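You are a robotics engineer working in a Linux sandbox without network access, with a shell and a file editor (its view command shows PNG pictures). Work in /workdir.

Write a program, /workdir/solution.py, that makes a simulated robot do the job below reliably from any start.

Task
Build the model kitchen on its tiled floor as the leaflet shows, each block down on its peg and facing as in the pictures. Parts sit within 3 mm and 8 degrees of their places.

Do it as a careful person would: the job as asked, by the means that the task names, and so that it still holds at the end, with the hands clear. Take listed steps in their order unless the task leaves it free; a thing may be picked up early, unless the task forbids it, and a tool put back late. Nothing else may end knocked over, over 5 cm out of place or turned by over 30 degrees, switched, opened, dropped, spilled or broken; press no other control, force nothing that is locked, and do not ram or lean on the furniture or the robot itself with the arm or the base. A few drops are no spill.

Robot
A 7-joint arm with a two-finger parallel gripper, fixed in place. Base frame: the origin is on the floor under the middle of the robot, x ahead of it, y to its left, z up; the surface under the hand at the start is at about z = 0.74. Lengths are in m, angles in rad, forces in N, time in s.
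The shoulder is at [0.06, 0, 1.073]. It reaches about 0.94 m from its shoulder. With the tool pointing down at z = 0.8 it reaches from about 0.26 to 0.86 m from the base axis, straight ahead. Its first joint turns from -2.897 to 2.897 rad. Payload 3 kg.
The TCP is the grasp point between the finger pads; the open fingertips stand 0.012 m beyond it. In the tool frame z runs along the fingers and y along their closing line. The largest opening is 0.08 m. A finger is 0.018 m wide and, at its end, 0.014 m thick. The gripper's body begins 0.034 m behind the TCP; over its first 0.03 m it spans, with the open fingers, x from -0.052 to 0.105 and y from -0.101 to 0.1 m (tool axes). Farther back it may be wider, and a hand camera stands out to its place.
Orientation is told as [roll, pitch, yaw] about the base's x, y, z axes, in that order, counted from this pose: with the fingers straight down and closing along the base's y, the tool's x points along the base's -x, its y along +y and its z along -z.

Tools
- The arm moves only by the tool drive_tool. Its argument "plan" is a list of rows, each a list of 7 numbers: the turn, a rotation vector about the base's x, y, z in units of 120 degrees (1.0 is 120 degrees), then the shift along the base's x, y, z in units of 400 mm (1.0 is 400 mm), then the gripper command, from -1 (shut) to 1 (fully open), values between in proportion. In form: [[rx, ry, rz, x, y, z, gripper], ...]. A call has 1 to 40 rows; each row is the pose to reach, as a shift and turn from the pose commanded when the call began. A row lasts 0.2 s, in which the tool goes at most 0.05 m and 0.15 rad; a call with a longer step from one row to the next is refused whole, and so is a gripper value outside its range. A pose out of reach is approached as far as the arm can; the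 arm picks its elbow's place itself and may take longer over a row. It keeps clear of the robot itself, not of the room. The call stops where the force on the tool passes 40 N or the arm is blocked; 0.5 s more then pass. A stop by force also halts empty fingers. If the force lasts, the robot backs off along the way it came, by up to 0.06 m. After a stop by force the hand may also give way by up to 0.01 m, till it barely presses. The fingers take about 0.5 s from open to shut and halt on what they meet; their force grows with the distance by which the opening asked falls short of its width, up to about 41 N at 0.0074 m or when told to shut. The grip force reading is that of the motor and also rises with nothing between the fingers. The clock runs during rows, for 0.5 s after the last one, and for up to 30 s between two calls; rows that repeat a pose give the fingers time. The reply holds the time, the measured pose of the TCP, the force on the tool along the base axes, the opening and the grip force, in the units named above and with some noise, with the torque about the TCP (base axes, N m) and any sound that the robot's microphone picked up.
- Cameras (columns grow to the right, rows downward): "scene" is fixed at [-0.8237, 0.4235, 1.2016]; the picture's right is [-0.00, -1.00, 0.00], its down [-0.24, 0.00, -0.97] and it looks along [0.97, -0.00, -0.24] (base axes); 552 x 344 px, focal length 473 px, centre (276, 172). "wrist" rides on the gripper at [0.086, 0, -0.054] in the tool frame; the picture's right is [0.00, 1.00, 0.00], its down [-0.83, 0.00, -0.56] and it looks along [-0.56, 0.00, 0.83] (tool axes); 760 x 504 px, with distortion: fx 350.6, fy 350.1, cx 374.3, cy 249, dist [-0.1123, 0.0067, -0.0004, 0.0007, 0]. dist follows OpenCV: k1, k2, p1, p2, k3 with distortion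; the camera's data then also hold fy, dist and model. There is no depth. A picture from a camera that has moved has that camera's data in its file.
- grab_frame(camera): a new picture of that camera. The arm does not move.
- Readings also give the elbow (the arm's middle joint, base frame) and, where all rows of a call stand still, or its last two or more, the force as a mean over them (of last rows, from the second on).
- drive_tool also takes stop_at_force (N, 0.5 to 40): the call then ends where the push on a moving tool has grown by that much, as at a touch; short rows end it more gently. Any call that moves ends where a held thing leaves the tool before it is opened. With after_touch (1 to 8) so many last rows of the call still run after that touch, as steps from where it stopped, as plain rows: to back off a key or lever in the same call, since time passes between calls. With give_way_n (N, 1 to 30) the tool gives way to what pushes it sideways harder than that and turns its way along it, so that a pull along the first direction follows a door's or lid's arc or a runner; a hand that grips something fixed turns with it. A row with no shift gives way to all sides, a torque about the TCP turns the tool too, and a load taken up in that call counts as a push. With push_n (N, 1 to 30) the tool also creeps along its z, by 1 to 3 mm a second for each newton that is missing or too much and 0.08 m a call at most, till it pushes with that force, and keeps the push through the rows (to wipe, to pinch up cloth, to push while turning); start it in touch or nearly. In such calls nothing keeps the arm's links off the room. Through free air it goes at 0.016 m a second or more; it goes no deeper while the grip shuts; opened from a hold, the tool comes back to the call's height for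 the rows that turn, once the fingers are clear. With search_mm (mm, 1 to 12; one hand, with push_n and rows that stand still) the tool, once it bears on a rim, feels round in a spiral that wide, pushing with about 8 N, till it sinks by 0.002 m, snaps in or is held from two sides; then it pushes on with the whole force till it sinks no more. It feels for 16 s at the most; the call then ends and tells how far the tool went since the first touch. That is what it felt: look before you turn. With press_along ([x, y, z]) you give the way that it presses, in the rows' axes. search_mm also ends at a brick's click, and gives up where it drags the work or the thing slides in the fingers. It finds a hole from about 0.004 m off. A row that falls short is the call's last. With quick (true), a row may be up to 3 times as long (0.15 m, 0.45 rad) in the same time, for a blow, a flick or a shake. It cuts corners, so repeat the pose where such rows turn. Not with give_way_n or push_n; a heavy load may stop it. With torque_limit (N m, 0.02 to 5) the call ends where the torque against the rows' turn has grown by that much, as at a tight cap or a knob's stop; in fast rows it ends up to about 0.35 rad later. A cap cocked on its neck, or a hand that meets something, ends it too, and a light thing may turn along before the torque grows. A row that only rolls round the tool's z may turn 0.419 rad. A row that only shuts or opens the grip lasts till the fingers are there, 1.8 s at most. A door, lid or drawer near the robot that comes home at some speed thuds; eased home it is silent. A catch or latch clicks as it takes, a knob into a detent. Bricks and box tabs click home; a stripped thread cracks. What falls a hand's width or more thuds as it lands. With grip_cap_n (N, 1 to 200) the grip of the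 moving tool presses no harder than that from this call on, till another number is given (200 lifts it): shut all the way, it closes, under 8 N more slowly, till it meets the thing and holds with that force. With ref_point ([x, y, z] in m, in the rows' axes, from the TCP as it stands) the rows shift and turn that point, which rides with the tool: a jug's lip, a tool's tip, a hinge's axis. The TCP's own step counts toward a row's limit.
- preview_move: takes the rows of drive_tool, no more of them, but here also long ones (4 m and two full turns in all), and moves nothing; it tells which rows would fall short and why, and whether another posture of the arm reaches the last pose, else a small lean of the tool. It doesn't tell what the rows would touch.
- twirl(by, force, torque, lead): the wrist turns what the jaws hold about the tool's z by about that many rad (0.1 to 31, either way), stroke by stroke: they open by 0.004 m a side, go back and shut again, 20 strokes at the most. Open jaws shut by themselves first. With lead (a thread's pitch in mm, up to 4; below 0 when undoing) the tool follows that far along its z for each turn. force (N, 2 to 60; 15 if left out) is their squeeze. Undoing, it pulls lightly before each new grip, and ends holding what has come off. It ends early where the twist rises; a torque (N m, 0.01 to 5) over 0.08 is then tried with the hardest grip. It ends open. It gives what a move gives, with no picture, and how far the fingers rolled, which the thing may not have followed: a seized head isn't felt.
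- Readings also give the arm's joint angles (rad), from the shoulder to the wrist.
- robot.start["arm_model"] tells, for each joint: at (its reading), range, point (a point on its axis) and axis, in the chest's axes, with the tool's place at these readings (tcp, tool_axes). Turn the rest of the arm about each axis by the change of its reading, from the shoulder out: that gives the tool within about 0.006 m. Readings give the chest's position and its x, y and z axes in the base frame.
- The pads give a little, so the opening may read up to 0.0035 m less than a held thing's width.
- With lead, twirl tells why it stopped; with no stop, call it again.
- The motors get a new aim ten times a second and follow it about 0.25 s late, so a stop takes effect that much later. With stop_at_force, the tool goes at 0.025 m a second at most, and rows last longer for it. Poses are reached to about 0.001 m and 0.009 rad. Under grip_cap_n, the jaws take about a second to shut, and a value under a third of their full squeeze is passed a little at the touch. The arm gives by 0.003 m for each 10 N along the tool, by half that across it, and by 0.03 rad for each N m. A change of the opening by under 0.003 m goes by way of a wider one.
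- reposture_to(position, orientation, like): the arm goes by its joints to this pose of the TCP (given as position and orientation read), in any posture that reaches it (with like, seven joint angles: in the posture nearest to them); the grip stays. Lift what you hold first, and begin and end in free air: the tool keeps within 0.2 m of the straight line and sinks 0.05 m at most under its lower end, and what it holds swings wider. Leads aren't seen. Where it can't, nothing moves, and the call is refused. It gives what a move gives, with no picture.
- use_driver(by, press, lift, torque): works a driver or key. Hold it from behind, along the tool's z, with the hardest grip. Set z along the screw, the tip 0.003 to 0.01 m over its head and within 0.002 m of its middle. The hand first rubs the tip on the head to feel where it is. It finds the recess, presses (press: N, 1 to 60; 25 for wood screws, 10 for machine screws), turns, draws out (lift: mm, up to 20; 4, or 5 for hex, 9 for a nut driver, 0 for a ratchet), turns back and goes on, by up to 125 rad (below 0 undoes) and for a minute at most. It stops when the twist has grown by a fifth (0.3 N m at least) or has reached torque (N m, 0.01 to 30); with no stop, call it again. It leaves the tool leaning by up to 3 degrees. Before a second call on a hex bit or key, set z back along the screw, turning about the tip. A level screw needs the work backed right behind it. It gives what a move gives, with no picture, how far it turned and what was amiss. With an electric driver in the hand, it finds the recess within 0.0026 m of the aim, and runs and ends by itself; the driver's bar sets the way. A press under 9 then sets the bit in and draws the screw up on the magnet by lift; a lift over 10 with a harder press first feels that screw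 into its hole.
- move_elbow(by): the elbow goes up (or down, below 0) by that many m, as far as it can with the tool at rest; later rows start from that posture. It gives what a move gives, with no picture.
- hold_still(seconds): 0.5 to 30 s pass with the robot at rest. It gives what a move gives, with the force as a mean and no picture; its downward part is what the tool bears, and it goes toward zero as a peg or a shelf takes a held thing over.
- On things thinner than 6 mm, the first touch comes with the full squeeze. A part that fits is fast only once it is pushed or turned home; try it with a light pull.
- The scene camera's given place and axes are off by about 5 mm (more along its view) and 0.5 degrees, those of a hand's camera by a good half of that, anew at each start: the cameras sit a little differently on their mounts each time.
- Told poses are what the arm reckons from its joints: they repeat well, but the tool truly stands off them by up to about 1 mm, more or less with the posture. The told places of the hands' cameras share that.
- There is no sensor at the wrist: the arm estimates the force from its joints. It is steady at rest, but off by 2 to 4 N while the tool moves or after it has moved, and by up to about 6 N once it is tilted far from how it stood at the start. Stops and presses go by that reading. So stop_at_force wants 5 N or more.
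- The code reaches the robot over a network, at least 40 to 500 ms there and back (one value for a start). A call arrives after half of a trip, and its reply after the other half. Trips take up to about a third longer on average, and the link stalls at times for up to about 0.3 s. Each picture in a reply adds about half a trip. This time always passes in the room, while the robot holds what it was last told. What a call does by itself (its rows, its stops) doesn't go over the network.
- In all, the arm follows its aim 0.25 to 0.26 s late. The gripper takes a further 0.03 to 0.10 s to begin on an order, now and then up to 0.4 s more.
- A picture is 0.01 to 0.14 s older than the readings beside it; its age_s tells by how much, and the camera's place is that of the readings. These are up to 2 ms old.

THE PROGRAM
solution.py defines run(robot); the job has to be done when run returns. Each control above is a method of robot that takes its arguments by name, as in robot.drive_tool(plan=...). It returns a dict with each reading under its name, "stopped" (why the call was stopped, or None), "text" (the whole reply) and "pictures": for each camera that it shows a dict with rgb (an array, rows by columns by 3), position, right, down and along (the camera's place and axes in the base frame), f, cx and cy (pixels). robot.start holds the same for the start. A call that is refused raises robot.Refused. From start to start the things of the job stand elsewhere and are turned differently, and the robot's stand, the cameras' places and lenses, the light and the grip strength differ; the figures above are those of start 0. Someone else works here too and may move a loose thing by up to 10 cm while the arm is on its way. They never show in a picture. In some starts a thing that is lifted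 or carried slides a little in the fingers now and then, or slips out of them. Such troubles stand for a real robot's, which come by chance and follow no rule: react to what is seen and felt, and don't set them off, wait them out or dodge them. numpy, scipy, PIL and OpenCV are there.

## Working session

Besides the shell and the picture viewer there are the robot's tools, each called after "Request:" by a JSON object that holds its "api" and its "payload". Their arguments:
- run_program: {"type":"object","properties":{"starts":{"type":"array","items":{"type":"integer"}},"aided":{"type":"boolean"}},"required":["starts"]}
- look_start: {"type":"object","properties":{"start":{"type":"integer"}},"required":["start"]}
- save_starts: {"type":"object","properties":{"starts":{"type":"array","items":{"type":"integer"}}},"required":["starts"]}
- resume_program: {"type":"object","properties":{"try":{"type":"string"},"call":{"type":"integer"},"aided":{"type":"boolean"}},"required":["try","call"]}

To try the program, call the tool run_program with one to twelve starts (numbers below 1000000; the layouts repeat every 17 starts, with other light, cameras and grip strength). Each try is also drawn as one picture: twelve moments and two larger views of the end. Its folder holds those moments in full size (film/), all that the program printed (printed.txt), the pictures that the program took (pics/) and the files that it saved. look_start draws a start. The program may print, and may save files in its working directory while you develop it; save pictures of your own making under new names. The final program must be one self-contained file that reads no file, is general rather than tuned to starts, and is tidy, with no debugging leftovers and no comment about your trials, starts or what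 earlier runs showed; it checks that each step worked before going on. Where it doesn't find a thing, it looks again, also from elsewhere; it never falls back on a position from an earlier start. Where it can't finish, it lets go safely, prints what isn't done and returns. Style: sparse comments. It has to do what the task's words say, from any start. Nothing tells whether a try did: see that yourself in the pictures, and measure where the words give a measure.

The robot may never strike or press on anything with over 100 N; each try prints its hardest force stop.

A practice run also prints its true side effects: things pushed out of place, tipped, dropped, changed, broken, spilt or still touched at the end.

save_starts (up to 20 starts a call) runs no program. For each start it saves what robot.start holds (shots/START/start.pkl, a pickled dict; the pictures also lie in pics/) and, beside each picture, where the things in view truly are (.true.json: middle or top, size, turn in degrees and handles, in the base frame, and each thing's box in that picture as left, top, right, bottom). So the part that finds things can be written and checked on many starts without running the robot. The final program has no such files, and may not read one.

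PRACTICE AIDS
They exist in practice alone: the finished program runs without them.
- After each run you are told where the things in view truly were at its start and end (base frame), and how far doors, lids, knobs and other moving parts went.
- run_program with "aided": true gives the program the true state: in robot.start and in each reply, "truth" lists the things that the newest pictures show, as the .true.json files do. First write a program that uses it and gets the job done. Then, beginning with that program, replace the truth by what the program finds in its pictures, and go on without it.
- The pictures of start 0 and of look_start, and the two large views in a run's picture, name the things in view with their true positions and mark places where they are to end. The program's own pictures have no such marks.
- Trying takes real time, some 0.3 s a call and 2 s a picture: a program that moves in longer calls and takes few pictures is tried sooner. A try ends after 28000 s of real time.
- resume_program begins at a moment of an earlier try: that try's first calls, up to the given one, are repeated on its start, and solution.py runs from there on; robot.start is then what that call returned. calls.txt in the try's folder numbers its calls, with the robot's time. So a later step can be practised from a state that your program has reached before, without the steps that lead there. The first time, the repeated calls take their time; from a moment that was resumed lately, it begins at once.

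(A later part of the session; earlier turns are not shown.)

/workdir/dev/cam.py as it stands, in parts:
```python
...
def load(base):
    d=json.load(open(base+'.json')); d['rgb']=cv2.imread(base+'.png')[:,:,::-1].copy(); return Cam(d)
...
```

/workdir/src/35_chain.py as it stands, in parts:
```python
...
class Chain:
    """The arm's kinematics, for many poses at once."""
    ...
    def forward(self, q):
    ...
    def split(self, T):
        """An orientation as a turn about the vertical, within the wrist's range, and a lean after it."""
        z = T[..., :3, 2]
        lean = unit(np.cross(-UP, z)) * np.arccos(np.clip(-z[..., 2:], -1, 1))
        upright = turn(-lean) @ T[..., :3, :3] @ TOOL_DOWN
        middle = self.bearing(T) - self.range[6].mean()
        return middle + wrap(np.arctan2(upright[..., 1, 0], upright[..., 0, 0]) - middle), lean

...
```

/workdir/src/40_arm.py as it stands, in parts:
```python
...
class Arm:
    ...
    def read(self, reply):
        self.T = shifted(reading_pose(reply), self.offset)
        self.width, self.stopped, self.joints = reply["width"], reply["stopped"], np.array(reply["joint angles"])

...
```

```bash
cd /workdir; cat dev/hold.py dev/show.py dev/ends.py dev/pl.py dev/plan.py; cat dev/lib.py; ls runs | tr '\n' ' '
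```

```text
exec(open('/workdir/dev/runlib.py').read())
import re
for name in sys.argv[1:]:
    R=Run(name); prev=None
    B=Builder.__new__(Builder); B.check_grip=lambda:None
    for n,st in sorted(R.states.items()):
        if st['held']:
            if prev!=st['held']:
                if prev is None and 'line' in dir() and False: pass
                h0=st['hold']; B.hold=h0; txt=''; k=0
            k+=1
            if k<=3:
                B.arm=R.arm(n); v=R.view(n); B.arm.look=lambda:v; B.scene=R.scene(n); B.held=Part(KINDS[st['held']],np.eye(4))
                t=time.time(); B.check_hold()
                old=R.states.get(n+1,st)['hold']
                f=lambda h:f"{(h-h0)[0,3]*1e3:5.1f}{(h-h0)[2,3]*1e3:5.1f}{np.degrees(turn_vector(h[:3,:3]@h0[:3,:3].T))[1]:5.1f}"
                txt+=f" | {B.share:.2f} {f(B.hold)} old {f(old)}"
        elif prev: print(name[4:],n,f'{prev[:10]:10}',txt)
        prev=st['held']
# usage: show.py RUN KIND half n1 n2 ... : zoom on a part (held or in the scene) with the believed outline
exec(open("/workdir/dev/runlib.py").read())
R=Run(sys.argv[1]); kind=KINDS[sys.argv[2]]; half=float(sys.argv[3]); ims=[]
for n in map(int,sys.argv[4:]):
    v=R.view(n); st=R.states[n]; nx=R.states.get(n+1,st); sc=R.scene(n)
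    if st['held']==kind.name: T=v.told@inverse(R.L['camera'])@(nx['hold'] if nx['hold'] is not None else st['hold'])
    else:
        ps=[p for p in sc.parts if p.kind is kind] or [p for p in R.scene(n+1).parts if p.kind is kind]
        T=min(ps,key=lambda p:distance(p.T,st['T'])).T
    a=zoom(v,T[:3,3],half,300); cv2.putText(a,f'{sys.argv[1][4:]} {n}',(4,16),0,.5,(255,0,0),1)
    ims.append(np.vstack([a,zoom(v,T[:3,3],half,300,outline_pts(v,kind,T))]))
save(sheet(ims,min(5,len(ims))),os.environ.get('O','a'))
# usage: ends.py RUN...  : close-ups of the finished kitchen and offsets measured in the last pictures
exec(open("/workdir/dev/runlib.py").read())
ims=[]
for d in sorted(f for a in sys.argv[1:] for f in glob.glob(f'/workdir/runs/{a}*')):
    name=d.split('/')[-1]; R=Run(name); n=max(R.states); sc=R.scene(n)
    if sc.open_slots(): print(name,'open',len(sc.open_slots())); continue
    V=[R.view(k) for k in range(n-3,n+1)]; o=[]
    floor=fit(Outline(FLOOR+solids(sc.built()).moved(inverse(sc.bench.floor)),.003,TILE_LINES),sc.bench.floor,V[1:],Boxes(),(5,3,2),SNUG)
    for p in sc.built()[0:]:
        if p.kind in (ISLAND,ISLAND_TOP,TAP,SCALE):
            place=floor@p.slot.T; oth=sc.occluders(p)
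            T=fit(p.kind.outline,place,V[1:],oth,(6,4,3,2),np.repeat([.003,.15],3)); D=inverse(place)@T
            o.append(f"{p.kind.name[-4:]} {np.linalg.norm(D[:3,3])*1000:.1f}mm {math.degrees(np.linalg.norm(turn_vector(D[:3,:3]))):.0f}d {agreement(p.kind.outline,T,V[1:],oth)[0]:.2f}")
    print(name,' | '.join(o))
    a=zoom(V[2],apply(floor,(-.03,-.05,.05)),.095,380); cv2.putText(a,name,(4,16),0,.55,(255,0,0),2); ims.append(a)
save(sheet(ims,4))
exec(open('/workdir/dev/plan.py').read().rsplit("if __name__",1)[0])
exec(open('dev/det.py').read().split("if __name__")[0])
def scene_of(s):
    if not os.path.exists(f'/tmp/sc{s}.pkl'):
        sc,arm=scene_of0(s)
        pickle.dump(({k:(v.poses,v.halves) if isinstance(v,Boxes) else v for k,v in vars(sc.bench).items()},[(p.kind.name,p.T) for p in sc.parts]),open(f'/tmp/sc{s}.pkl','wb'))
    b,parts=pickle.load(open(f'/tmp/sc{s}.pkl','rb')); sc=Scene(); sc.bench=Bench.__new__(Bench)
    for k,v in b.items(): setattr(sc.bench,k,Boxes(*v) if isinstance(v,tuple) else v)
    sc.parts=[Part(KINDS[n],T) for n,T in parts]
    class R: start=pickle.load(open(f'/workdir/shots/{s%17}/start.pkl','rb'))
    return sc,Arm(R)
def scene_of0(s):
    b,V=bench_of(s); sc=Scene(); sc.bench=b
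    sc.parts=[Part(KINDS[n],T) for n,T in pickle.load(open(f'/tmp/ori{s}.pkl','rb'))]
    class R: start=pickle.load(open(f'/workdir/shots/{s%17}/start.pkl','rb'))
    for p in sc.parts:
        if p.kind is CUPBOARD:
            p.T=pose(turn_z(heading(p.T)),p.centre) if p.T[2,2]<.9 else p.T
        p.T=refit(p,nearest_views(V,p.centre,5),sc.occluders(p),b)[0]
    return sc,Arm(R)
def desc(sc,m):
    t0=m.part.T@m.grasp.pose; t1=m.goal@m.grasp.pose; f=apply(inverse(sc.bench.floor),m.goal[:3,3])*1000
    return f"{m.part.kind.name[:3]}{'' if m.slot else '>(%d,%d)'%tuple(f[:2])}{'P' if m.grasp.by_peg else 'H' if m.grasp.makeshift else ''}{'SKEW' if m.part.skew else ''}:{m.cost:.1f}/{math.degrees(math.acos(min(1,-t0[2,2]))):.0f}/{math.degrees(math.acos(min(1,-t1[2,2]))):.0f}"
if __name__=='__main__':
  for s in map(int,sys.argv[1:]):
    sc,arm=scene_of(s); P=Planner(arm,sc); t0=time.time(); o=[]; safe=set()
    for it in range(36):
        if not sc.open_slots(): break
        slot=sc.open_slots()[0]; m=None
        m=P.rescue()
        if m: o.append('!')
        if not m:
            for p in sorted([p for p in sc.loose() if p.kind is slot.kind],key=lambda p:distance(p.T,sc.place(slot))-p.moves):
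                m=P.towards(p,slot)
                if m: break
        if not m:
            g=grasps_of(p.kind); o.append(f'STUCK {slot.kind.name} r={np.linalg.norm((p.centre-arm.chain.shoulder)[:2]):.3f} {p.T[2]} {P.costs(p.kind,p.T[None],g,sc.obstacles(p),False).min()} {P.takings(p).min()}'); break
        o.append(desc(sc,m)) if (not m.slot or m.cost>3) else None
        G=m.grasp.pose; obs=sc.obstacles(m.part)
        m.part.T=skewed(m.part.T@G,m.part.skew)@inverse(G); a=backed(m.part.T@G,STAND_OFF)
        if arm.route(arm.T,a,hand(m.grasp.width+.006),sc.obstacles()) is None: o.append('NOROUTE1')
        if arm.route(shifted(m.part.T@G,.03*UP),shifted(m.goal@G,.018*UP),hand(m.grasp.width)+m.part.kind.boxes.moved(inverse(G)),obs) is None: o.append('NOROUTE2')
        arm.T=backed(m.goal@G,STAND_OFF)
        m.part.T,m.part.slot=(m.goal if m.slot else laid_flat(m.part.kind,m.goal,sc.bench)),m.slot; m.part.moves+=1
    print(s,f'{time.time()-t0:.0f}s',' '.join(o),flush=True)
import os
os.environ['OMP_NUM_THREADS']=os.environ['OPENBLAS_NUM_THREADS']='1'
import glob, json, pickle, sys, time
for _f in sorted(glob.glob('/workdir/src/*.py')):
    exec(compile(open(_f).read(), _f, 'exec'), globals())
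np.set_printoptions(precision=4, suppress=True, linewidth=170)
def load_pic(png):
    d = json.load(open(png[:-4] + '.json')); d['rgb'] = cv2.imread(png)[:, :, ::-1].copy(); return d
def run_pics(run): return [load_pic(f) for f in sorted(glob.glob(f'/workdir/runs/{run}/pics/*wrist.png'))]
def truth(s): return json.load(open(f'/workdir/shots/{s%17}/pics/000_scene.true.json'))['things']
def sheet(ims, w):
    ims = list(ims)
    while len(ims) % w: ims.append(np.zeros_like(ims[0]))
    return np.vstack([np.hstack(ims[i:i + w]) for i in range(0, len(ims), w)])
def save(im, name='a'): cv2.imwrite(f'/workdir/pics/{name}.png', im[:, :, ::-1] if im.ndim == 3 else im)
def rectify(view, T, xr, yr, res):
    U, V = np.meshgrid(np.arange(xr[0], xr[1], res), np.arange(yr[1], yr[0], -res))
    uv = view.project(apply(T, np.stack([U, V, 0 * U], -1))).astype(np.float32)
    return cv2.remap(view.rgb, uv, None, cv2.INTER_CUBIC)
def zoom(view, p, half, n=300, pts=None):
    c = view.project(np.array(p)); s = n / (2 * half * 350 / np.linalg.norm(p - view.eye))
    M = np.array([[-s, 0, n / 2 + s * c[0]], [0, -s, n / 2 + s * c[1]]])
    im = cv2.warpAffine(view.rgb, M, (n, n), flags=cv2.INTER_CUBIC)
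    if pts is not None and len(pts):
        for q in view.project(pts) @ M[:, :2].T + M[:, 2]: cv2.circle(im, (int(q[0] + .5), int(q[1] + .5)), 1, (255, 0, 0), -1)
    return im
def mount_of(x): return pose(turn(x[:3]), x[3:6])

CAMERA = pose(Rotation.from_matrix([[0, -0.8265, -0.5629], [1, 0, 0], [0, -0.5629, 0.8265]]).as_matrix(), (0.0864, 0, -0.0545))
def blind(w=.08): return fingers(w).moved(inverse(CAMERA))

def survey(s):
    d = glob.glob(f'/workdir/runs/01[12]_start{s}')[-1 if s != 18 else 0]
    if s == 18: d = '/workdir/runs/012_start18'
    log = pickle.load(open(d + '/log.pkl', 'rb'))
    log['views'] = [View(p, log['mount'], blind()) for p in run_pics(d.split('/')[-1])][-18:]
    return log
NAMES={'wide':'wide drawer','hob':'hob','splashback':'splashback','cooker':'hood','low':'low drawer','double':'oven','coffee':'coffee machine','top':'cupboard','larder':'larder','fridge':'fridge','island':'island unit'}
def kind_of(t):
    n=t['name'].split(); return NAMES.get(n[1] if n[0]=='tall' else n[0])
002_start1 003_start0 004_start12 005_start12 006_start0 006_start1 006_start2 006_start3 006_start4 006_start5 006_start6 006_start7 006_start8 007_start0 007_start12 007_start3 007_start8 008_start0 008_start12 009_start0 010_start0 011_start17 011_start18 011_start19 011_start20 011_start21 011_start22 011_start23 011_start24 011_start25 012_start18 012_start26 012_start27 012_start28 012_start29 012_start30 012_start31 012_start32 012_start33 013_start0 013_start5 014_start1 014_start10 014_start11 014_start2 014_start3 014_start4 015_start35 015_start37 015_start40 015_start41 015_start42 015_start44 015_start45 015_start47 016_start12 016_start26 016_start30 016_start8 017_start12 017_start30 
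```

```bash
cd /workdir; sed -n 55,80p runs/015_start37/calls.txt | cut -c1-260; cat > /tmp/t1.py <<'E'
exec(open('/workdir/dev/lib.py').read())
st=pickle.load(open('/workdir/shots/3/start.pkl','rb')); C=Chain(st)
def dev(q0,q1):
    q=np.linspace(q0,q1,21); T=C.forward(q)[0]; p=T[:,:3,3]
    a,b=p[0],p[-1]; f=np.clip((p-a)@(b-a)/((b-a)@(b-a)+1e-9),0,1)
    print(p[0],p[-1],'off',np.linalg.norm(p-a-f[:,None]*(b-a),axis=1).max(),'sink',min(a[2],b[2])-p[:,2].min(),'tilt',np.arccos(-T[:,2,2].max()))
q=np.array([-0.6,0.8,2.5,2.5,-0.8,1.8,-0.1])
dev(q,[1.39,0,0,1.8,0,1.3,0])
dev(q,[-0.6,0,2.5,1.8,0,1.3,-.1])
q=np.array([-0.4,0.3,2.0,2.8,-1.0,1.0,0.1])
dev(q,[1.39,-.3,0,2.8,0,0.6,0])
dev(q,[-0.4,0,2.0,2.5,0,0.65,0.1])
for q4 in (1.8,2,2.2,2.4,2.6): print(q4,C.forward(np.array([[0,0,0,q4,0,math.pi-q4,0]]))[0][0,:3,2:].T)
E
python3 /tmp/t1.py; grep -h -A3 -B8 "position.*like" runs/01[45]*/log.txt | cut -c1-250 | head -60
```

```text
55 146.4 s drive_tool
56 147.4 s drive_tool
57 149.3 s drive_tool
58 149.4 s grab_frame
59 184.3 s drive_tool
60 184.4 s grab_frame
61 195.7 s drive_tool
62 195.9 s grab_frame
63 196.9 s drive_tool
64 200.2 s drive_tool
65 201.2 s drive_tool
66 202.7 s drive_tool
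67 204.1 s drive_tool
68 204.2 s grab_frame
69 205.7 s move_elbow
70 206.7 s drive_tool
71 207.8 s drive_tool
72 208.8 s drive_tool
73 209.8 s drive_tool
74 210.9 s drive_tool
75 219.6 s drive_tool
76 228.2 s drive_tool
77 236.9 s drive_tool
78 245.5 s drive_tool
79 254.2 s drive_tool
80 255.0 s drive_tool
[0.1135 0.3188 1.1184] [0.1625 0.5624 1.1786] off 0.18446210690796286 sink 0.1584246208387422 tilt 0.6418072270079486
[0.1135 0.3188 1.1184] [-0.1252  0.5409  1.1786] off 0.009353966651812784 sink 0.0 tilt 0.5617371338263137
[0.1001 0.3139 0.8727] [0.1277 0.3717 0.9375] off 0.061993728578214655 sink 0.045852035213331255 tilt 0.5670133335672028
[0.1001 0.3139 0.8727] [0.0461 0.4644 0.9227] off 0.0122227110983761 sink 0.0 tilt 0.5502471875431804
1.8 [[-0.0004 -0.0001 -1.    ]
 [ 0.6231  0.0001  1.1748]]
2 [[-0.0004 -0.0001 -1.    ]
 [ 0.6139  0.0001  1.0969]]
2.2 [[-0.0004 -0.     -1.    ]
 [ 0.5894  0.0001  1.0224]]
2.4 [[-0.0004 -0.     -1.    ]
 [ 0.5506  0.0001  0.9542]]
2.6 [[-0.0004 -0.     -1.    ]
 [ 0.499   0.0001  0.8951]]
  644 t=1400 cpu=194 n=2  [0.3832, 0.3277, 1.0127] w 0.08 F [-0.8, 0.6, -0.6] q 2.9 0.8 -1.9 2.7 1.5 0.5 -1.0  
  645 t=1402 cpu=194 n=2  [0.3832, 0.3277, 1.0127] w 0.08 F [-0.9, 0.6, -0.4] q 2.9 0.8 -1.9 2.7 1.5 0.5 -1.0  
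  646 t=1402 cpu=194 n=2  [0.3832, 0.3277, 1.0127] w 0.08 F [-0.9, 0.6, -0.4] q 2.9 0.8 -1.9 2.7 1.5 0.5 -1.0  
  647 t=1403 cpu=194 n=2  [0.3832, 0.3277, 1.0127] w 0.08 F [-0.8, 0.6, -0.3] q 2.9 0.8 -1.9 2.7 1.5 0.5 -1.0  
  648 t=1404 cpu=194 n=2  [0.3832, 0.3277, 1.0127] w 0.08 F [-0.8, 0.6, -0.3] q 2.9 0.8 -1.9 2.7 1.5 0.5 -1.0  
  649 t=1405 cpu=194 n=2  [0.3832, 0.3277, 1.0127] w 0.08 F [-0.7, 0.6, -0.1] q 2.9 0.8 -1.9 2.7 1.5 0.5 -1.0  
  650 t=1406 cpu=194 n=2  [0.3832, 0.3277, 1.0127] w 0.08 F [-0.8, 0.6, 0.0] q 2.9 0.8 -1.9 2.7 1.5 0.5 -1.0  
  651 t=1407 cpu=194 n=2  [0.3832, 0.3277, 1.0127] w 0.08 F [-0.8, 0.7, 0.0] q 2.9 0.8 -1.9 2.7 1.5 0.5 -1.0  
  652 t=1412 cpu=194 n=0 {'position': [0.41172580582697077, 0.3554694135294807, 1.1531], 'orientation': [0, 0, 0.7911167194191281], 'like': [0.7911167194191281, 0, 0, 1.8, 0, 1.3, 0]} [0.4117, 0.3557, 1.1526] w 0.08 F [-1.0, 3.1, -1.1] q 0.8 -0.2 -0.
  653 t=1416 cpu=194 n=11  [0.4106, 0.3536, 0.989] w 0.08 F [1.2, 1.8, 0.2] q 0.8 -0.1 0.1 2.4 -0.1 0.8 0.7  
  654 pic 155
  655 t=1419 cpu=195 n=11  [0.4735, 0.303, 0.9797] w 0.08 F [-0.7, 1.7, -1.1] q 0.7 0.0 -0.0 2.3 0.0 0.8 -0.1  
```

```bash
cd /workdir; cat > /tmp/t2.py <<'E'
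import glob,re,numpy as np
for f in sorted(glob.glob('/workdir/runs/015*/log.txt')):
    Q=[];N=[];el=0
    for l in open(f):
        m=re.search(r' q ((?:-?\d\.\d ){6}-?\d\.\d)',l)
        if m: Q.append([float(x) for x in m[1].split()]); N.append(int(l.split()[0])); el+="'by'" in l
    Q=np.array(Q); a=np.abs(Q[:,2])
    print(f.split('/')[-2],len(Q),'elbow',el,'q3 pct',np.percentile(a,[50,90,99,100]),'q5',np.percentile(np.abs(Q[:,4]),[50,90,99,100]), 'q4max',Q[:,3].max(),[ (N[i],Q[i,1],Q[i,2]) for i in range(1,len(Q)) if a[i]>0.9 and a[i-1]<=0.9])
E
python3 /tmp/t2.py
```

```text
015_start35 501 elbow 20 q3 pct [0.2 1.2 1.9 1.9] q5 [0.2 1.5 2.2 2.2] q4max 2.7 [(213, np.float64(0.8), np.float64(-1.0)), (219, np.float64(0.7), np.float64(-1.0)), (597, np.float64(0.8), np.float64(-1.2))]
015_start37 56 elbow 2 q3 pct [0.2   2.2   2.445 2.5  ] q5 [0.45 0.9  1.   1.  ] q4max 2.9 [(61, np.float64(-0.3), np.float64(1.7))]
015_start40 514 elbow 21 q3 pct [0.25 0.6  1.   1.1 ] q5 [0.3 0.7 1.1 1.2] q4max 2.7 [(425, np.float64(0.8), np.float64(1.0))]
015_start41 445 elbow 15 q3 pct [0.3 0.6 0.8 0.8] q5 [0.2 0.5 0.8 0.9] q4max 2.8 []
015_start42 436 elbow 12 q3 pct [0.2 0.6 0.8 0.9] q5 [0.1 0.5 1.  1.2] q4max 3.0 []
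015_start44 598 elbow 32 q3 pct [0.3  0.63 1.9  1.9 ] q5 [0.2 0.8 2.2 2.2] q4max 2.8 [(457, np.float64(0.4), np.float64(-1.0)), (770, np.float64(-0.6), np.float64(1.9))]
015_start45 454 elbow 14 q3 pct [0.2 0.6 1.1 1.1] q5 [0.3 0.6 1.1 1.2] q4max 2.7 [(391, np.float64(1.4), np.float64(1.1))]
015_start47 426 elbow 10 q3 pct [0.3 0.7 0.9 1.1] q5 [0.2 0.6 1.1 1.2] q4max 2.8 [(68, np.float64(0.3), np.float64(1.1))]
```

```bash
cd /workdir; awk '$1+0>=590 && $1+0<=630' runs/015_start35/log.txt | cut -c1-170; echo; awk '$1+0>=762 && $1+0<=780' runs/015_start44/log.txt | cut -c1-170;  echo; awk '$1+0>=208 && $1+0<=226' runs/015_start35/log.txt | cut -c1-170
```

```text
  590 t=1314 cpu=190 n=1  [0.7008, 0.2046, 0.8199] w 0.0361 F [-2.0, 0.4, -0.7] q -0.1 0.8 0.4 1.7 -0.4 0.8 -1.2  
  591 t=1317 cpu=190 n=13 {'stop_at_force': 8} [0.7011, 0.2041, 0.7695] w 0.0361 F [-1.4, 1.3, 0.8] q -0.0 0.9 0.4 1.7 -0.4 0.7 -1.2  
  592 t=1319 cpu=190 n=3 {'stop_at_force': 8} [0.7012, 0.2038, 0.7652] w 0.0361 F [-0.5, 0.5, 0.2] q -0.0 0.9 0.4 1.7 -0.4 0.7 -1.2  
  593 t=1320 cpu=190 n=1  [0.7013, 0.2038, 0.7654] w 0.0254 F [-0.3, 0.6, -0.1] q -0.0 0.9 0.4 1.7 -0.4 0.7 -1.2  
  594 t=1322 cpu=190 n=4  [0.701, 0.2034, 0.7904] w 0.0254 F [-0.9, 0.3, -1.8] q -0.0 0.8 0.4 1.7 -0.4 0.7 -1.2  
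  595 pic 150
  596 t=1327 cpu=193 n=0 {'by': 0.3} [0.7009, 0.2035, 0.7904] w 0.0254 F [-1.1, 0.8, -0.8] q 0.1 0.8 0.3 1.7 -0.3 0.7 -1.3  
  597 t=1335 cpu=193 n=28  [0.4152, 0.358, 0.8621] w 0.0252 F [-0.4, -0.2, 0.4] q 2.2 0.8 -1.2 2.5 2.2 0.5 -1.5  
  598 pic 151
  599 t=1337 cpu=193 n=3 {'stop_at_force': 8} [0.4146, 0.3574, 0.8535] w 0.0252 F [0.3, 0.7, 0.6] q 2.2 0.9 -1.2 2.5 2.2 0.5 -1.5  
  600 t=1338 cpu=193 n=1 {'stop_at_force': 8} [0.415, 0.3582, 0.8533] w 0.0252 F [-0.3, 0.3, 0.3] q 2.2 0.9 -1.2 2.5 2.2 0.5 -1.5  
  601 t=1339 cpu=193 n=2  [0.4154, 0.3568, 0.8542] w 0.0252 F [-0.4, 1.4, 0.1] q 2.2 0.9 -1.2 2.5 2.2 0.5 -1.5  
  602 t=1340 cpu=193 n=2  [0.415, 0.3582, 0.8544] w 0.0252 F [-0.7, 0.6, 0.4] q 2.2 0.9 -1.2 2.5 2.2 0.5 -1.5  
  603 t=1341 cpu=193 n=2  [0.4144, 0.3573, 0.8531] w 0.0252 F [-0.5, 1.5, 0.4] q 2.2 0.9 -1.2 2.5 2.2 0.5 -1.5  
  604 t=1343 cpu=193 n=16 {'stop_at_force': 7} [0.4146, 0.3573, 0.8524] w 0.0252 F [-1.0, -0.2, 2.1] q 2.2 0.9 -1.2 2.5 2.2 0.5 -1.5 stopped in row 4: the force on the to
  605 t=1344 cpu=193 n=16 {'stop_at_force': 7} [0.4145, 0.3572, 0.8524] w 0.0252 F [-1.7, -0.1, 2.1] q 2.2 0.9 -1.2 2.5 2.2 0.5 -1.5 stopped in row 3: the force on the to
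  606 t=1346 cpu=194 n=3  [0.4154, 0.3577, 0.8625] w 0.0252 F [-1.4, -0.8, -1.9] q 2.2 0.8 -1.2 2.5 2.2 0.5 -1.5  
  607 pic 152
  608 t=1348 cpu=194 n=3 {'stop_at_force': 8} [0.4158, 0.3577, 0.8536] w 0.0252 F [-1.8, 0.4, -0.1] q 2.2 0.9 -1.2 2.5 2.2 0.5 -1.5  
  609 t=1349 cpu=194 n=1 {'stop_at_force': 8} [0.4148, 0.3568, 0.8545] w 0.0252 F [-1.2, 0.7, -1.3] q 2.2 0.9 -1.2 2.5 2.2 0.5 -1.5  
  610 t=1350 cpu=194 n=2  [0.4156, 0.3576, 0.8537] w 0.0252 F [-2.0, 0.2, -1.0] q 2.2 0.9 -1.2 2.5 2.2 0.5 -1.5  
  611 t=1351 cpu=194 n=2  [0.4155, 0.3577, 0.8537] w 0.0252 F [-1.9, 0.3, -1.1] q 2.2 0.9 -1.2 2.5 2.2 0.5 -1.5  
  612 t=1353 cpu=194 n=2  [0.4149, 0.3568, 0.8536] w 0.0252 F [-1.9, 1.2, -0.8] q 2.2 0.9 -1.2 2.5 2.2 0.5 -1.5  
  613 t=1354 cpu=194 n=16 {'stop_at_force': 7} [0.4149, 0.3565, 0.8526] w 0.0252 F [-2.1, 0.1, 1.1] q 2.2 0.9 -1.2 2.5 2.2 0.5 -1.5 stopped in row 4: the force on the too
  614 t=1356 cpu=194 n=16 {'stop_at_force': 7} [0.4147, 0.3564, 0.8525] w 0.0252 F [-2.3, 0.7, 1.3] q 2.2 0.9 -1.2 2.5 2.2 0.5 -1.5 stopped in row 3: the force on the too
  615 t=1357 cpu=194 n=3  [0.4154, 0.3575, 0.8622] w 0.0252 F [-2.0, -0.5, -3.1] q 2.2 0.8 -1.2 2.5 2.2 0.5 -1.5  
  616 pic 153
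  617 t=1359 cpu=194 n=3 {'stop_at_force': 8} [0.4156, 0.3575, 0.8545] w 0.0252 F [-0.9, -0.2, -0.1] q 2.2 0.9 -1.2 2.5 2.2 0.5 -1.5  
  618 t=1360 cpu=194 n=1 {'stop_at_force': 8} [0.415, 0.3572, 0.8538] w 0.0252 F [-0.3, 0.7, 0.3] q 2.2 0.8 -1.2 2.5 2.2 0.5 -1.5  
  619 t=1362 cpu=194 n=16 {'stop_at_force': 7} [0.415, 0.357, 0.8523] w 0.0252 F [-0.3, 0.4, 1.2] q 2.2 0.9 -1.2 2.5 2.2 0.5 -1.5 stopped in row 4: the force on the tool 
  620 t=1363 cpu=194 n=15 {'stop_at_force': 7} [0.4149, 0.3569, 0.8523] w 0.0252 F [-1.1, 0.4, 1.7] q 2.2 0.9 -1.2 2.5 2.2 0.5 -1.5 stopped in row 3: the force on the too
  621 t=1374 cpu=194 n=3 {'push_n': 9, 'search_mm': 4, 'press_along': [0, 0, -1]} [0.4085, 0.3521, 0.8465] w 0.0252 F [-1.7, 0.1, 1.8] q 2.2 0.9 -1.2 2.5 2.2 0.5 -1.5 sto
  622 t=1376 cpu=194 n=1  [0.4085, 0.3521, 0.8465] w 0.0372 F [-2.0, 0.6, -0.1] q 2.2 0.9 -1.2 2.5 2.2 0.5 -1.5  
  623 t=1378 cpu=194 n=6  [0.383, 0.3279, 0.8953] w 0.0372 F [1.4, -1.0, -1.9] q 2.5 0.7 -1.4 2.6 2.1 0.4 -1.5  
  624 pic 154
  625 t=1379 cpu=194 n=2  [0.3835, 0.3276, 0.9458] w 0.0372 F [0.7, 1.8, -2.7] q 2.7 0.6 -1.6 2.6 1.8 0.3 -1.3  
  626 t=1381 cpu=194 n=0 {'by': 0.3} [0.3837, 0.3279, 0.946] w 0.0372 F [-1.8, 1.5, -0.6] q 2.7 0.1 -1.7 2.5 2.1 -0.1 -1.8  
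  627 t=1384 cpu=194 n=2  [0.383, 0.3277, 1.0062] w 0.08 F [-0.9, 0.4, -1.5] q 2.8 0.7 -1.9 2.7 1.5 0.5 -1.0  
  628 t=1385 cpu=194 n=2  [0.3831, 0.3278, 1.0128] w 0.08 F [-0.7, 0.7, -1.9] q 2.9 0.8 -1.9 2.7 1.5 0.5 -1.0  
  629 t=1386 cpu=194 n=2  [0.3832, 0.3277, 1.0127] w 0.08 F [-1.0, 0.9, -1.8] q 2.9 0.8 -1.9 2.7 1.5 0.5 -1.0  
  630 t=1387 cpu=194 n=2  [0.3832, 0.3277, 1.0127] w 0.08 F [-1.0, 0.8, -1.6] q 2.9 0.8 -1.9 2.7 1.5 0.5 -1.0  

  762 pic 194
  763 t=1623 cpu=222 n=1  [0.7599, 0.0592, 0.8207] w 0.0461 F [-0.4, 1.2, -0.1] q -0.5 1.0 0.7 1.5 -0.7 0.9 -2.6  
  764 t=1626 cpu=222 n=13 {'stop_at_force': 8} [0.7596, 0.0598, 0.7694] w 0.0461 F [-0.1, 1.4, 0.6] q -0.5 1.1 0.7 1.5 -0.8 0.9 -2.5  
  765 t=1627 cpu=222 n=2 {'stop_at_force': 8} [0.7606, 0.0593, 0.7664] w 0.0461 F [-1.2, 0.3, 1.2] q -0.5 1.1 0.7 1.5 -0.8 0.9 -2.5  
  766 t=1629 cpu=222 n=1  [0.7606, 0.0593, 0.7665] w 0.0253 F [-1.3, 0.8, 1.5] q -0.5 1.1 0.7 1.5 -0.8 0.9 -2.5  
  767 t=1630 cpu=222 n=4  [0.7601, 0.0594, 0.7909] w 0.0253 F [-2.3, 1.7, 1.0] q -0.5 1.0 0.7 1.5 -0.8 0.9 -2.5  
  768 pic 195
  769 t=1635 cpu=225 n=0 {'by': 0.3} [0.7601, 0.0596, 0.7914] w 0.0253 F [0.3, 1.2, 1.4] q -0.1 0.9 0.2 1.5 -0.2 0.8 -2.8  
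  770 t=1643 cpu=225 n=34  [0.3789, 0.3232, 0.8623] w 0.0253 F [-0.1, -0.2, 1.3] q -0.8 -0.6 1.9 2.6 2.2 0.4 -1.7  
  771 pic 196
  772 t=1645 cpu=226 n=3 {'stop_at_force': 8} [0.3789, 0.3228, 0.8559] w 0.0253 F [0.0, 0.6, 0.4] q -0.8 -0.7 1.9 2.6 2.2 0.4 -1.6  
  773 t=1646 cpu=226 n=1 {'stop_at_force': 8} [0.3786, 0.3239, 0.855] w 0.0253 F [-0.3, 1.9, 1.2] q -0.8 -0.7 1.9 2.6 2.2 0.4 -1.6  
  774 t=1647 cpu=226 n=16 {'stop_at_force': 7} [0.3787, 0.3232, 0.854] w 0.0253 F [-0.4, 1.4, 1.9] q -0.8 -0.7 1.9 2.6 2.2 0.4 -1.6 stopped in row 3: the force on the too
  775 t=1648 cpu=226 n=16 {'stop_at_force': 7} [0.3786, 0.323, 0.8538] w 0.0253 F [0.3, 0.5, 1.8] q -0.8 -0.7 1.9 2.6 2.2 0.4 -1.6 stopped in row 4: the force on the tool
  776 t=1650 cpu=226 n=3  [0.3789, 0.3244, 0.8643] w 0.0253 F [-1.0, 1.7, 0.2] q -0.8 -0.6 1.9 2.6 2.2 0.4 -1.6  
  777 pic 197
  778 t=1652 cpu=226 n=3 {'stop_at_force': 8} [0.3788, 0.3242, 0.856] w 0.0253 F [-0.5, 0.5, 1.1] q -0.8 -0.7 1.9 2.6 2.2 0.4 -1.6  
  779 t=1652 cpu=226 n=1 {'stop_at_force': 8} [0.3787, 0.3237, 0.8554] w 0.0253 F [0.3, 0.7, 2.1] q -0.8 -0.7 1.9 2.6 2.2 0.4 -1.6  
  780 t=1654 cpu=226 n=16 {'stop_at_force': 7} [0.3789, 0.3236, 0.8539] w 0.0253 F [0.0, 1.0, 2.6] q -0.8 -0.7 1.9 2.6 2.2 0.4 -1.6 stopped in row 3: the force on the too

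  208 t=498 cpu=136 n=13 {'stop_at_force': 8} [0.1316, 0.565, 0.8131] w 0.062 F [-2.2, -1.0, 0.9] q 1.6 0.5 -0.1 2.3 0.4 0.2 -0.6  
  209 t=500 cpu=136 n=3 {'stop_at_force': 8} [0.1315, 0.5661, 0.8088] w 0.062 F [-0.6, -0.9, 0.0] q 1.6 0.5 -0.1 2.3 0.4 0.2 -0.6  
  210 t=502 cpu=136 n=1  [0.1316, 0.5659, 0.8089] w 0.0396 F [-0.7, -1.0, -0.1] q 1.6 0.5 -0.1 2.3 0.4 0.2 -0.6  
  211 t=503 cpu=136 n=4  [0.1316, 0.5655, 0.8343] w 0.0396 F [-0.3, -0.3, -1.7] q 1.6 0.4 -0.1 2.3 0.4 0.2 -0.6  
  212 pic 62
  213 t=511 cpu=136 n=31  [0.511, 0.4162, 0.8732] w 0.0396 F [0.3, -0.1, -1.2] q 1.7 0.8 -1.0 1.9 0.5 0.8 1.3  
  214 pic 63
  215 t=513 cpu=136 n=3 {'stop_at_force': 8} [0.5103, 0.4165, 0.8658] w 0.0396 F [0.6, 0.7, -0.5] q 1.7 0.8 -1.0 1.9 0.5 0.8 1.3  
  216 t=514 cpu=136 n=5 {'stop_at_force': 8} [0.5194, 0.4072, 0.8648] w 0.0396 F [-0.8, 1.8, -1.6] q 1.7 0.8 -1.0 1.9 0.5 0.8 1.3  
  217 t=517 cpu=136 n=16 {'stop_at_force': 7} [0.52, 0.407, 0.8571] w 0.0396 F [0.2, -0.6, 0.5] q 1.7 0.8 -0.9 1.9 0.5 0.8 1.3 stopped in row 9: the force on the tool cha
  218 t=518 cpu=136 n=1  [0.5199, 0.407, 0.8571] w 0.0517 F [0.3, -0.5, -0.2] q 1.7 0.8 -0.9 1.9 0.5 0.8 1.3  
  219 t=520 cpu=136 n=6  [0.5089, 0.4178, 0.9149] w 0.0517 F [0.1, 0.3, -2.7] q 1.7 0.7 -1.0 1.9 0.4 0.9 1.3  
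  220 pic 64
  221 t=523 cpu=136 n=0 {'by': 0.3} [0.5086, 0.4181, 0.9147] w 0.0517 F [0.1, -0.1, -1.3] q 1.1 0.4 -0.3 2.0 -0.2 0.8 1.8  
  222 t=528 cpu=137 n=20  [0.2563, 0.7697, 0.8637] w 0.0797 F [0.3, 0.4, -0.9] q 1.5 1.0 -0.1 1.0 -0.5 1.0 1.7  
  223 pic 65
  224 t=533 cpu=138 n=13  [0.3043, 0.7601, 0.8669] w 0.0617 F [-2.8, 0.1, -1.4] q 1.2 1.0 0.1 1.2 -0.4 0.8 1.0  
  225 pic 66
  226 t=535 cpu=138 n=1  [0.3076, 0.7594, 0.8609] w 0.0617 F [-1.0, 0.9, -0.8] q 1.2 1.0 0.1 1.2 -0.4 0.8 1.0  
```

```bash
cd /workdir; for s in 35 44 41 45 40 42 47; do echo == $s; grep "^#" runs/015_start$s/log.txt | awk '/take <scale|inspect <scale/{p=1} /take <|inspect </{ if ($0 !~ /scale/) p=0} p' | grep -v "refit\|^# <" | cut -c1-170; done
```

```text
== 35
# inspect <scale (431.5,172.7,-10.1 y-123.3 t1.5) riv4>
#     find_small 1.1677 <scale (431.0,173.0,-9.2 y-121.0 t1.4) riv4>
#     refind_small (431.0,173.0,-9.2 y-32.1 t1.2) 0.7197
#     orient scale [-0.   0.   0.   0.  22.9]
# take <scale (431.1,173.2,-9.4 y-122.8 t2.7) riv0> grasp(w24 c0.16 at[ 0.  0. 13.] z[-0.71  0.   -0.71] x[-0.7  0.   0.7])
# check_hold  =>  share 0.68 d [ 0.3  0.5 -0.7] rot [-0.   0.9  0. ]
# put (229.3,50.8,-10.0 y-30.0 t0.0) None
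# check_hold  =>  share 0.63 d [ 0.8  0.6 -0.9] rot [-0.   1.8  0. ]
# lower (229.3,50.8,-10.0 y-30.0 t0.0) => 0.0017 (230.2,51.2,-8.3 y-30.2 t0.2)
# creep [-0.1  0.7  0.2]
# take <scale (231.3,51.8,-5.9 y-31.1 t5.9) riv0> grasp(w24 c0.33 at[ 0.  0. 10.] z[ 0.  0. -1.] x[1. 0. 0.])
# check_hold  =>  share 0.62 d [5.1 0.2 0.8] rot [ 0.  35.9  0.1]
# put (-80.5,-45.5,67.0 y-90.0 t0.0) slot
# creep [-0.1  0.5 -0.1]
# check_hold  =>  share 0.73 d [5.1 0.3 0.8] rot [-0.  35.8  0.1]
# lower (-80.1,-45.3,68.1 y-89.9 t0.1) => 0.0076 (-80.3,-45.9,75.7 y-90.2 t0.4)
# check_hold  =>  share 0.72 d [5.  0.4 0.9] rot [-0.  35.8  0.1]
# lower (-79.8,-45.4,68.2 y-89.9 t0.1) => 0.0076 (-79.6,-46.3,75.8 y-90.1 t0.2)
# check_hold  =>  share 0.79 d [5.  0.3 0.9] rot [ 0.  35.8  0.1]
# lower (-79.9,-45.6,68.3 y-89.9 t0.1) => 0.0015 (-80.8,-53.8,69.8 y-90.5 t0.1)
# creep [ 0.9  0.4 -0.3]
# misfit <scale (-79.9,-45.6,68.3 y-89.9 t0.1) riv0> slot  => (-81.1,-44.5,68.0 y-90.8 t1.6) 0.5983 0.0017 
# check_kitchen 
== 44
# inspect <scale (376.1,30.3,-9.8 y-143.2 t0.1) riv4>
#     find_small 1.2004 <scale (375.7,30.7,-9.7 y128.0 t0.8) riv4>
#     refind_small (375.7,30.7,-9.8 y-141.9 t0.7) 0.7247
#     orient scale [-0.   0.   0.   0.  18.6]
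# take <scale (375.5,30.6,-9.9 y-142.1 t0.8) riv0> grasp(w24 c0.33 at[-0.  0. 10.] z[ 0.  0. -1.] x[-1.  0. -0.])
# check_hold  =>  share 0.69 d [1.8 0.  3.5] rot [-0.  34.3 -0. ]
# put (-80.5,-45.5,67.0 y90.0 t0.0) slot
# check_hold  =>  share 0.69 d [2.6 0.  4.5] rot [-0. 34. -0.]
# lower (-80.8,-44.9,67.5 y89.3 t0.1) => 0.0073 (-80.3,-45.5,74.8 y89.2 t0.4)
# check_hold  =>  share 0.68 d [2.7 0.  4.6] rot [ 0.  34.  -0.1]
# lower (-80.8,-45.0,67.5 y89.5 t0.3) => 0.0072 (-80.6,-45.1,74.7 y89.8 t0.3)
# check_hold  =>  share 0.72 d [2.6 0.  4.4] rot [ 0.  34.1 -0.1]
# lower (-80.8,-44.8,67.6 y89.4 t0.3) => 0.0005 (-81.2,-49.1,68.1 y89.6 t0.6)
# misfit <scale (-80.8,-44.8,67.6 y89.4 t0.3) riv0> slot  => (-81.3,-46.5,68.2 y89.4 t0.9) 0.5388 0.0018 
# check_kitchen 
# creep [ 0.2  0.5 -0. ]
== 41
# inspect <scale (120.3,171.8,-9.6 y-160.4 t1.5) riv4>
#     find_small 1.4057 <scale (120.4,171.6,-9.9 y18.9 t1.2) riv4>
#     refind_small (120.3,171.6,-10.0 y-71.2 t1.3) 0.7793
#     orient scale [-0.   0.   0.   0.  11.5]
# take <scale (120.3,171.6,-9.9 y-71.1 t2.2) riv0> grasp(w24 c0.17 at[-10.   0.  12.] z[ 0.26  0.   -0.97] x[1.  0.  0.3])
# check_hold  =>  share 0.50 d [ 2.4 -0.1 -2.6] rot [ 0.  20.8 -0.1]
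# put (-80.5,-45.5,67.0 y-90.0 t0.0) slot
# check_hold  =>  share 0.59 d [ 2.8  0.1 -3. ] rot [ 0.  20.1 -0.1]
# lower (-80.0,-45.1,67.9 y-89.8 t0.1) => 0.0026 (-79.3,-46.6,70.5 y-89.8 t0.1)
# check_hold  =>  share 0.69 d [ 0.8 -0.  29.4] rot [ 0.  -3.2 -0.2]
# lower (-79.7,-45.0,68.2 y-90.0 t0.3) => -0.0154 (-79.4,-44.2,52.8 y-89.9 t0.4)
# misfit <scale (-79.7,-45.0,68.2 y-90.0 t0.3) riv0> slot  => (-80.5,-46.1,67.2 y-89.3 t0.4) 0.3084 0.0017 
# check_kitchen 
# absent <scale (-80.5,-45.5,67.0 y-0.0 t0.0) riv0>  => False 0.32 1.50
== 45
# inspect <scale (321.4,-124.8,-12.5 y54.3 t16.1) riv4>
#     find_small 0.8833 <scale (320.2,-124.8,-9.5 y5.5 t21.4) riv4>
#     refind_small (321.2,-124.4,-10.9 y50.7 t17.6) 0.5428
#     orient scale [-0.  0.  0.  0. 10.]
# take <scale (321.0,-124.2,-10.6 y-34.4 t22.0) riv0> grasp(w24 c0.33 at[ 0. -0. 11.] z[ 0.   -0.26 -0.97] x[ 0.  -1.   0.3])
# !! take the scale lies otherwise than it seemed
# take <scale (320.6,-124.2,-11.0 y-28.0 t33.2) riv0> grasp(w24 c0.24 at[ 0.  3. 12.] z[ 0.   -0.26 -0.97] x[ 0.  -1.   0.3])
# check_hold  =>  share 0.51 d [-0.3  0.6 -1.1] rot [ 0.  -0.1 -0. ]
# put (-80.5,-45.5,67.0 y-0.0 t0.0) slot
# check_hold  =>  share 0.53 d [-0.3  0.6 -0.9] rot [ 0.1 -0.1 -0. ]
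# lower (-80.4,-44.8,67.6 y0.1 t0.4) => 0.0008 (-80.7,-44.4,68.4 y0.1 t0.7)
# creep [-0.1  0.2  0.6]
# misfit <scale (-80.4,-44.8,67.6 y0.1 t0.4) riv0> slot  => (-80.6,-43.5,68.5 y2.4 t0.9) 0.4922 0.0023 
# check_kitchen 
# absent <scale (-80.5,-45.5,67.0 y-0.0 t0.0) riv0>  => False 0.39 1.12
== 40
# inspect <scale (-235.5,-129.9,-9.6 y76.1 t0.5) riv4>
#     find_small 1.2354 <scale (-235.1,-130.2,-9.6 y165.4 t1.4) riv4>
#     refind_small (-235.1,-130.2,-9.6 y165.3 t1.4) 0.7792
#     orient scale [-0.   0.   0.   0.  22.1]
# take <scale (-235.3,-130.1,-9.5 y-104.8 t1.5) riv0> grasp(w24 c0.33 at[ 0.  0. 10.] z[ 0. -0. -1.] x[ 0.  1. -0.])
# check_hold  =>  share 0.75 d [-0.1 -0.1 -1. ] rot [ 0.  -0.1 -0. ]
# put (-80.5,-45.5,67.0 y180.0 t0.0) slot
# creep [ 0.5 -0.   0.2]
# check_hold  =>  share 0.68 d [-0.1 -0.1 -1. ] rot [ 0.  -0.2 -0.1]
# lower (-79.4,-45.2,68.0 y-179.7 t0.4) => 0.0002 (-80.0,-45.3,68.2 y-179.6 t0.8)
# misfit <scale (-79.4,-45.2,68.0 y-179.7 t0.4) riv0> slot  => (-79.8,-44.9,67.7 y-180.0 t0.6) 0.7954 0.0005 
# check_kitchen 
== 42
# inspect <scale (64.9,-141.0,-19.3 y111.1 t0.1) riv4>
# creep [-0.2  0.6  0.2]
# creep [-0.5 -0.1  0.2]
#     find_small 1.2737 <scale (65.8,-141.0,-19.2 y-68.6 t2.6) riv4>
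#     refind_small (65.9,-141.0,-19.2 y111.4 t2.1) 0.7071
#     orient scale [-0.   0.   0.   0.  12.4]
# take <scale (65.8,-141.1,-19.6 y-69.8 t3.8) riv0> grasp(w24 c0.25 at[ 0.  0. 12.] z[ 0.  0. -1.] x[1. 0. 0.])
# check_hold  =>  share 0.66 d [-0.   0.4 -1.8] rot [ 0.   0.1 -0. ]
# put (-80.5,-45.5,67.0 y-90.0 t0.0) slot
# creep [0.6 0.2 0.1]
# check_hold  =>  share 0.74 d [0.  0.5 0.5] rot [ 0.   0.4 -0. ]
# lower (-80.5,-45.0,67.4 y-90.3 t0.2) => 0.0066 (-80.1,-44.2,74.0 y-90.2 t0.5)
# check_hold  =>  share 0.68 d [0.  0.5 0.5] rot [ 0.1  0.9 -0.1]
# lower (-80.6,-45.2,67.4 y-90.3 t0.2) => 0.0009 (-81.5,-45.3,68.4 y-90.3 t0.4)
# misfit <scale (-80.6,-45.2,67.4 y-90.3 t0.2) riv0> slot  => (-81.2,-45.3,67.3 y-90.5 t1.5) 0.7944 0.0009 
# check_kitchen 
== 47
# inspect <scale (284.2,-38.2,-9.9 y106.7 t0.5) riv4>
#     find_small 1.1469 <scale (284.2,-38.3,-9.4 y-163.4 t0.5) riv4>
#     refind_small (284.2,-38.2,-9.4 y-162.4 t0.7) 0.6800
#     orient scale [-0.   0.   0.   0.  18.7]
# take <scale (284.2,-38.2,-9.4 y-72.4 t1.3) riv0> grasp(w24 c0.33 at[ 0. -0. 10.] z[ 0.  0. -1.] x[ 0. -1. -0.])
# creep [ 0.2 -0.2 -0.5]
# check_hold  =>  share 0.68 d [-0.1  0.4 -0. ] rot [-0.1 -0.   0. ]
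# put (-80.5,-45.5,67.0 y0.0 t0.0) slot
# check_hold  =>  share 0.63 d [-0.2  0.4 -0. ] rot [-0.1 -0.3  0.1]
# lower (-80.2,-45.1,67.5 y-0.4 t0.2) => 0.0050 (-80.2,-45.4,72.5 y-0.4 t0.1)
# creep [-0.4 -0.3 -0.6]
# check_hold  =>  share 0.64 d [-0.3  0.4  0.1] rot [-0.1 -0.2  0. ]
# lower (-80.4,-44.9,67.0 y-0.4 t0.2) => 0.0011 (-80.1,-45.2,68.1 y-0.4 t0.1)
# misfit <scale (-80.4,-44.9,67.0 y-0.4 t0.2) riv0> slot  => (-80.3,-44.9,66.3 y-0.2 t1.1) 0.7558 0.0012 
# check_kitchen 
```

```bash
cd /workdir; O=a1 python3 dev/show.py 015_start35 scale 0.03 150 151 153; O=a2 python3 dev/show.py 015_start44 scale 0.03 195 196; python3 - <<'E'
import cv2,numpy as np
a=[cv2.imread(f'/workdir/pics/a{k}.png') for k in (1,2)]
cv2.imwrite('/workdir/pics/a.png',np.hstack(a))
E
```

```text
(no output)
```

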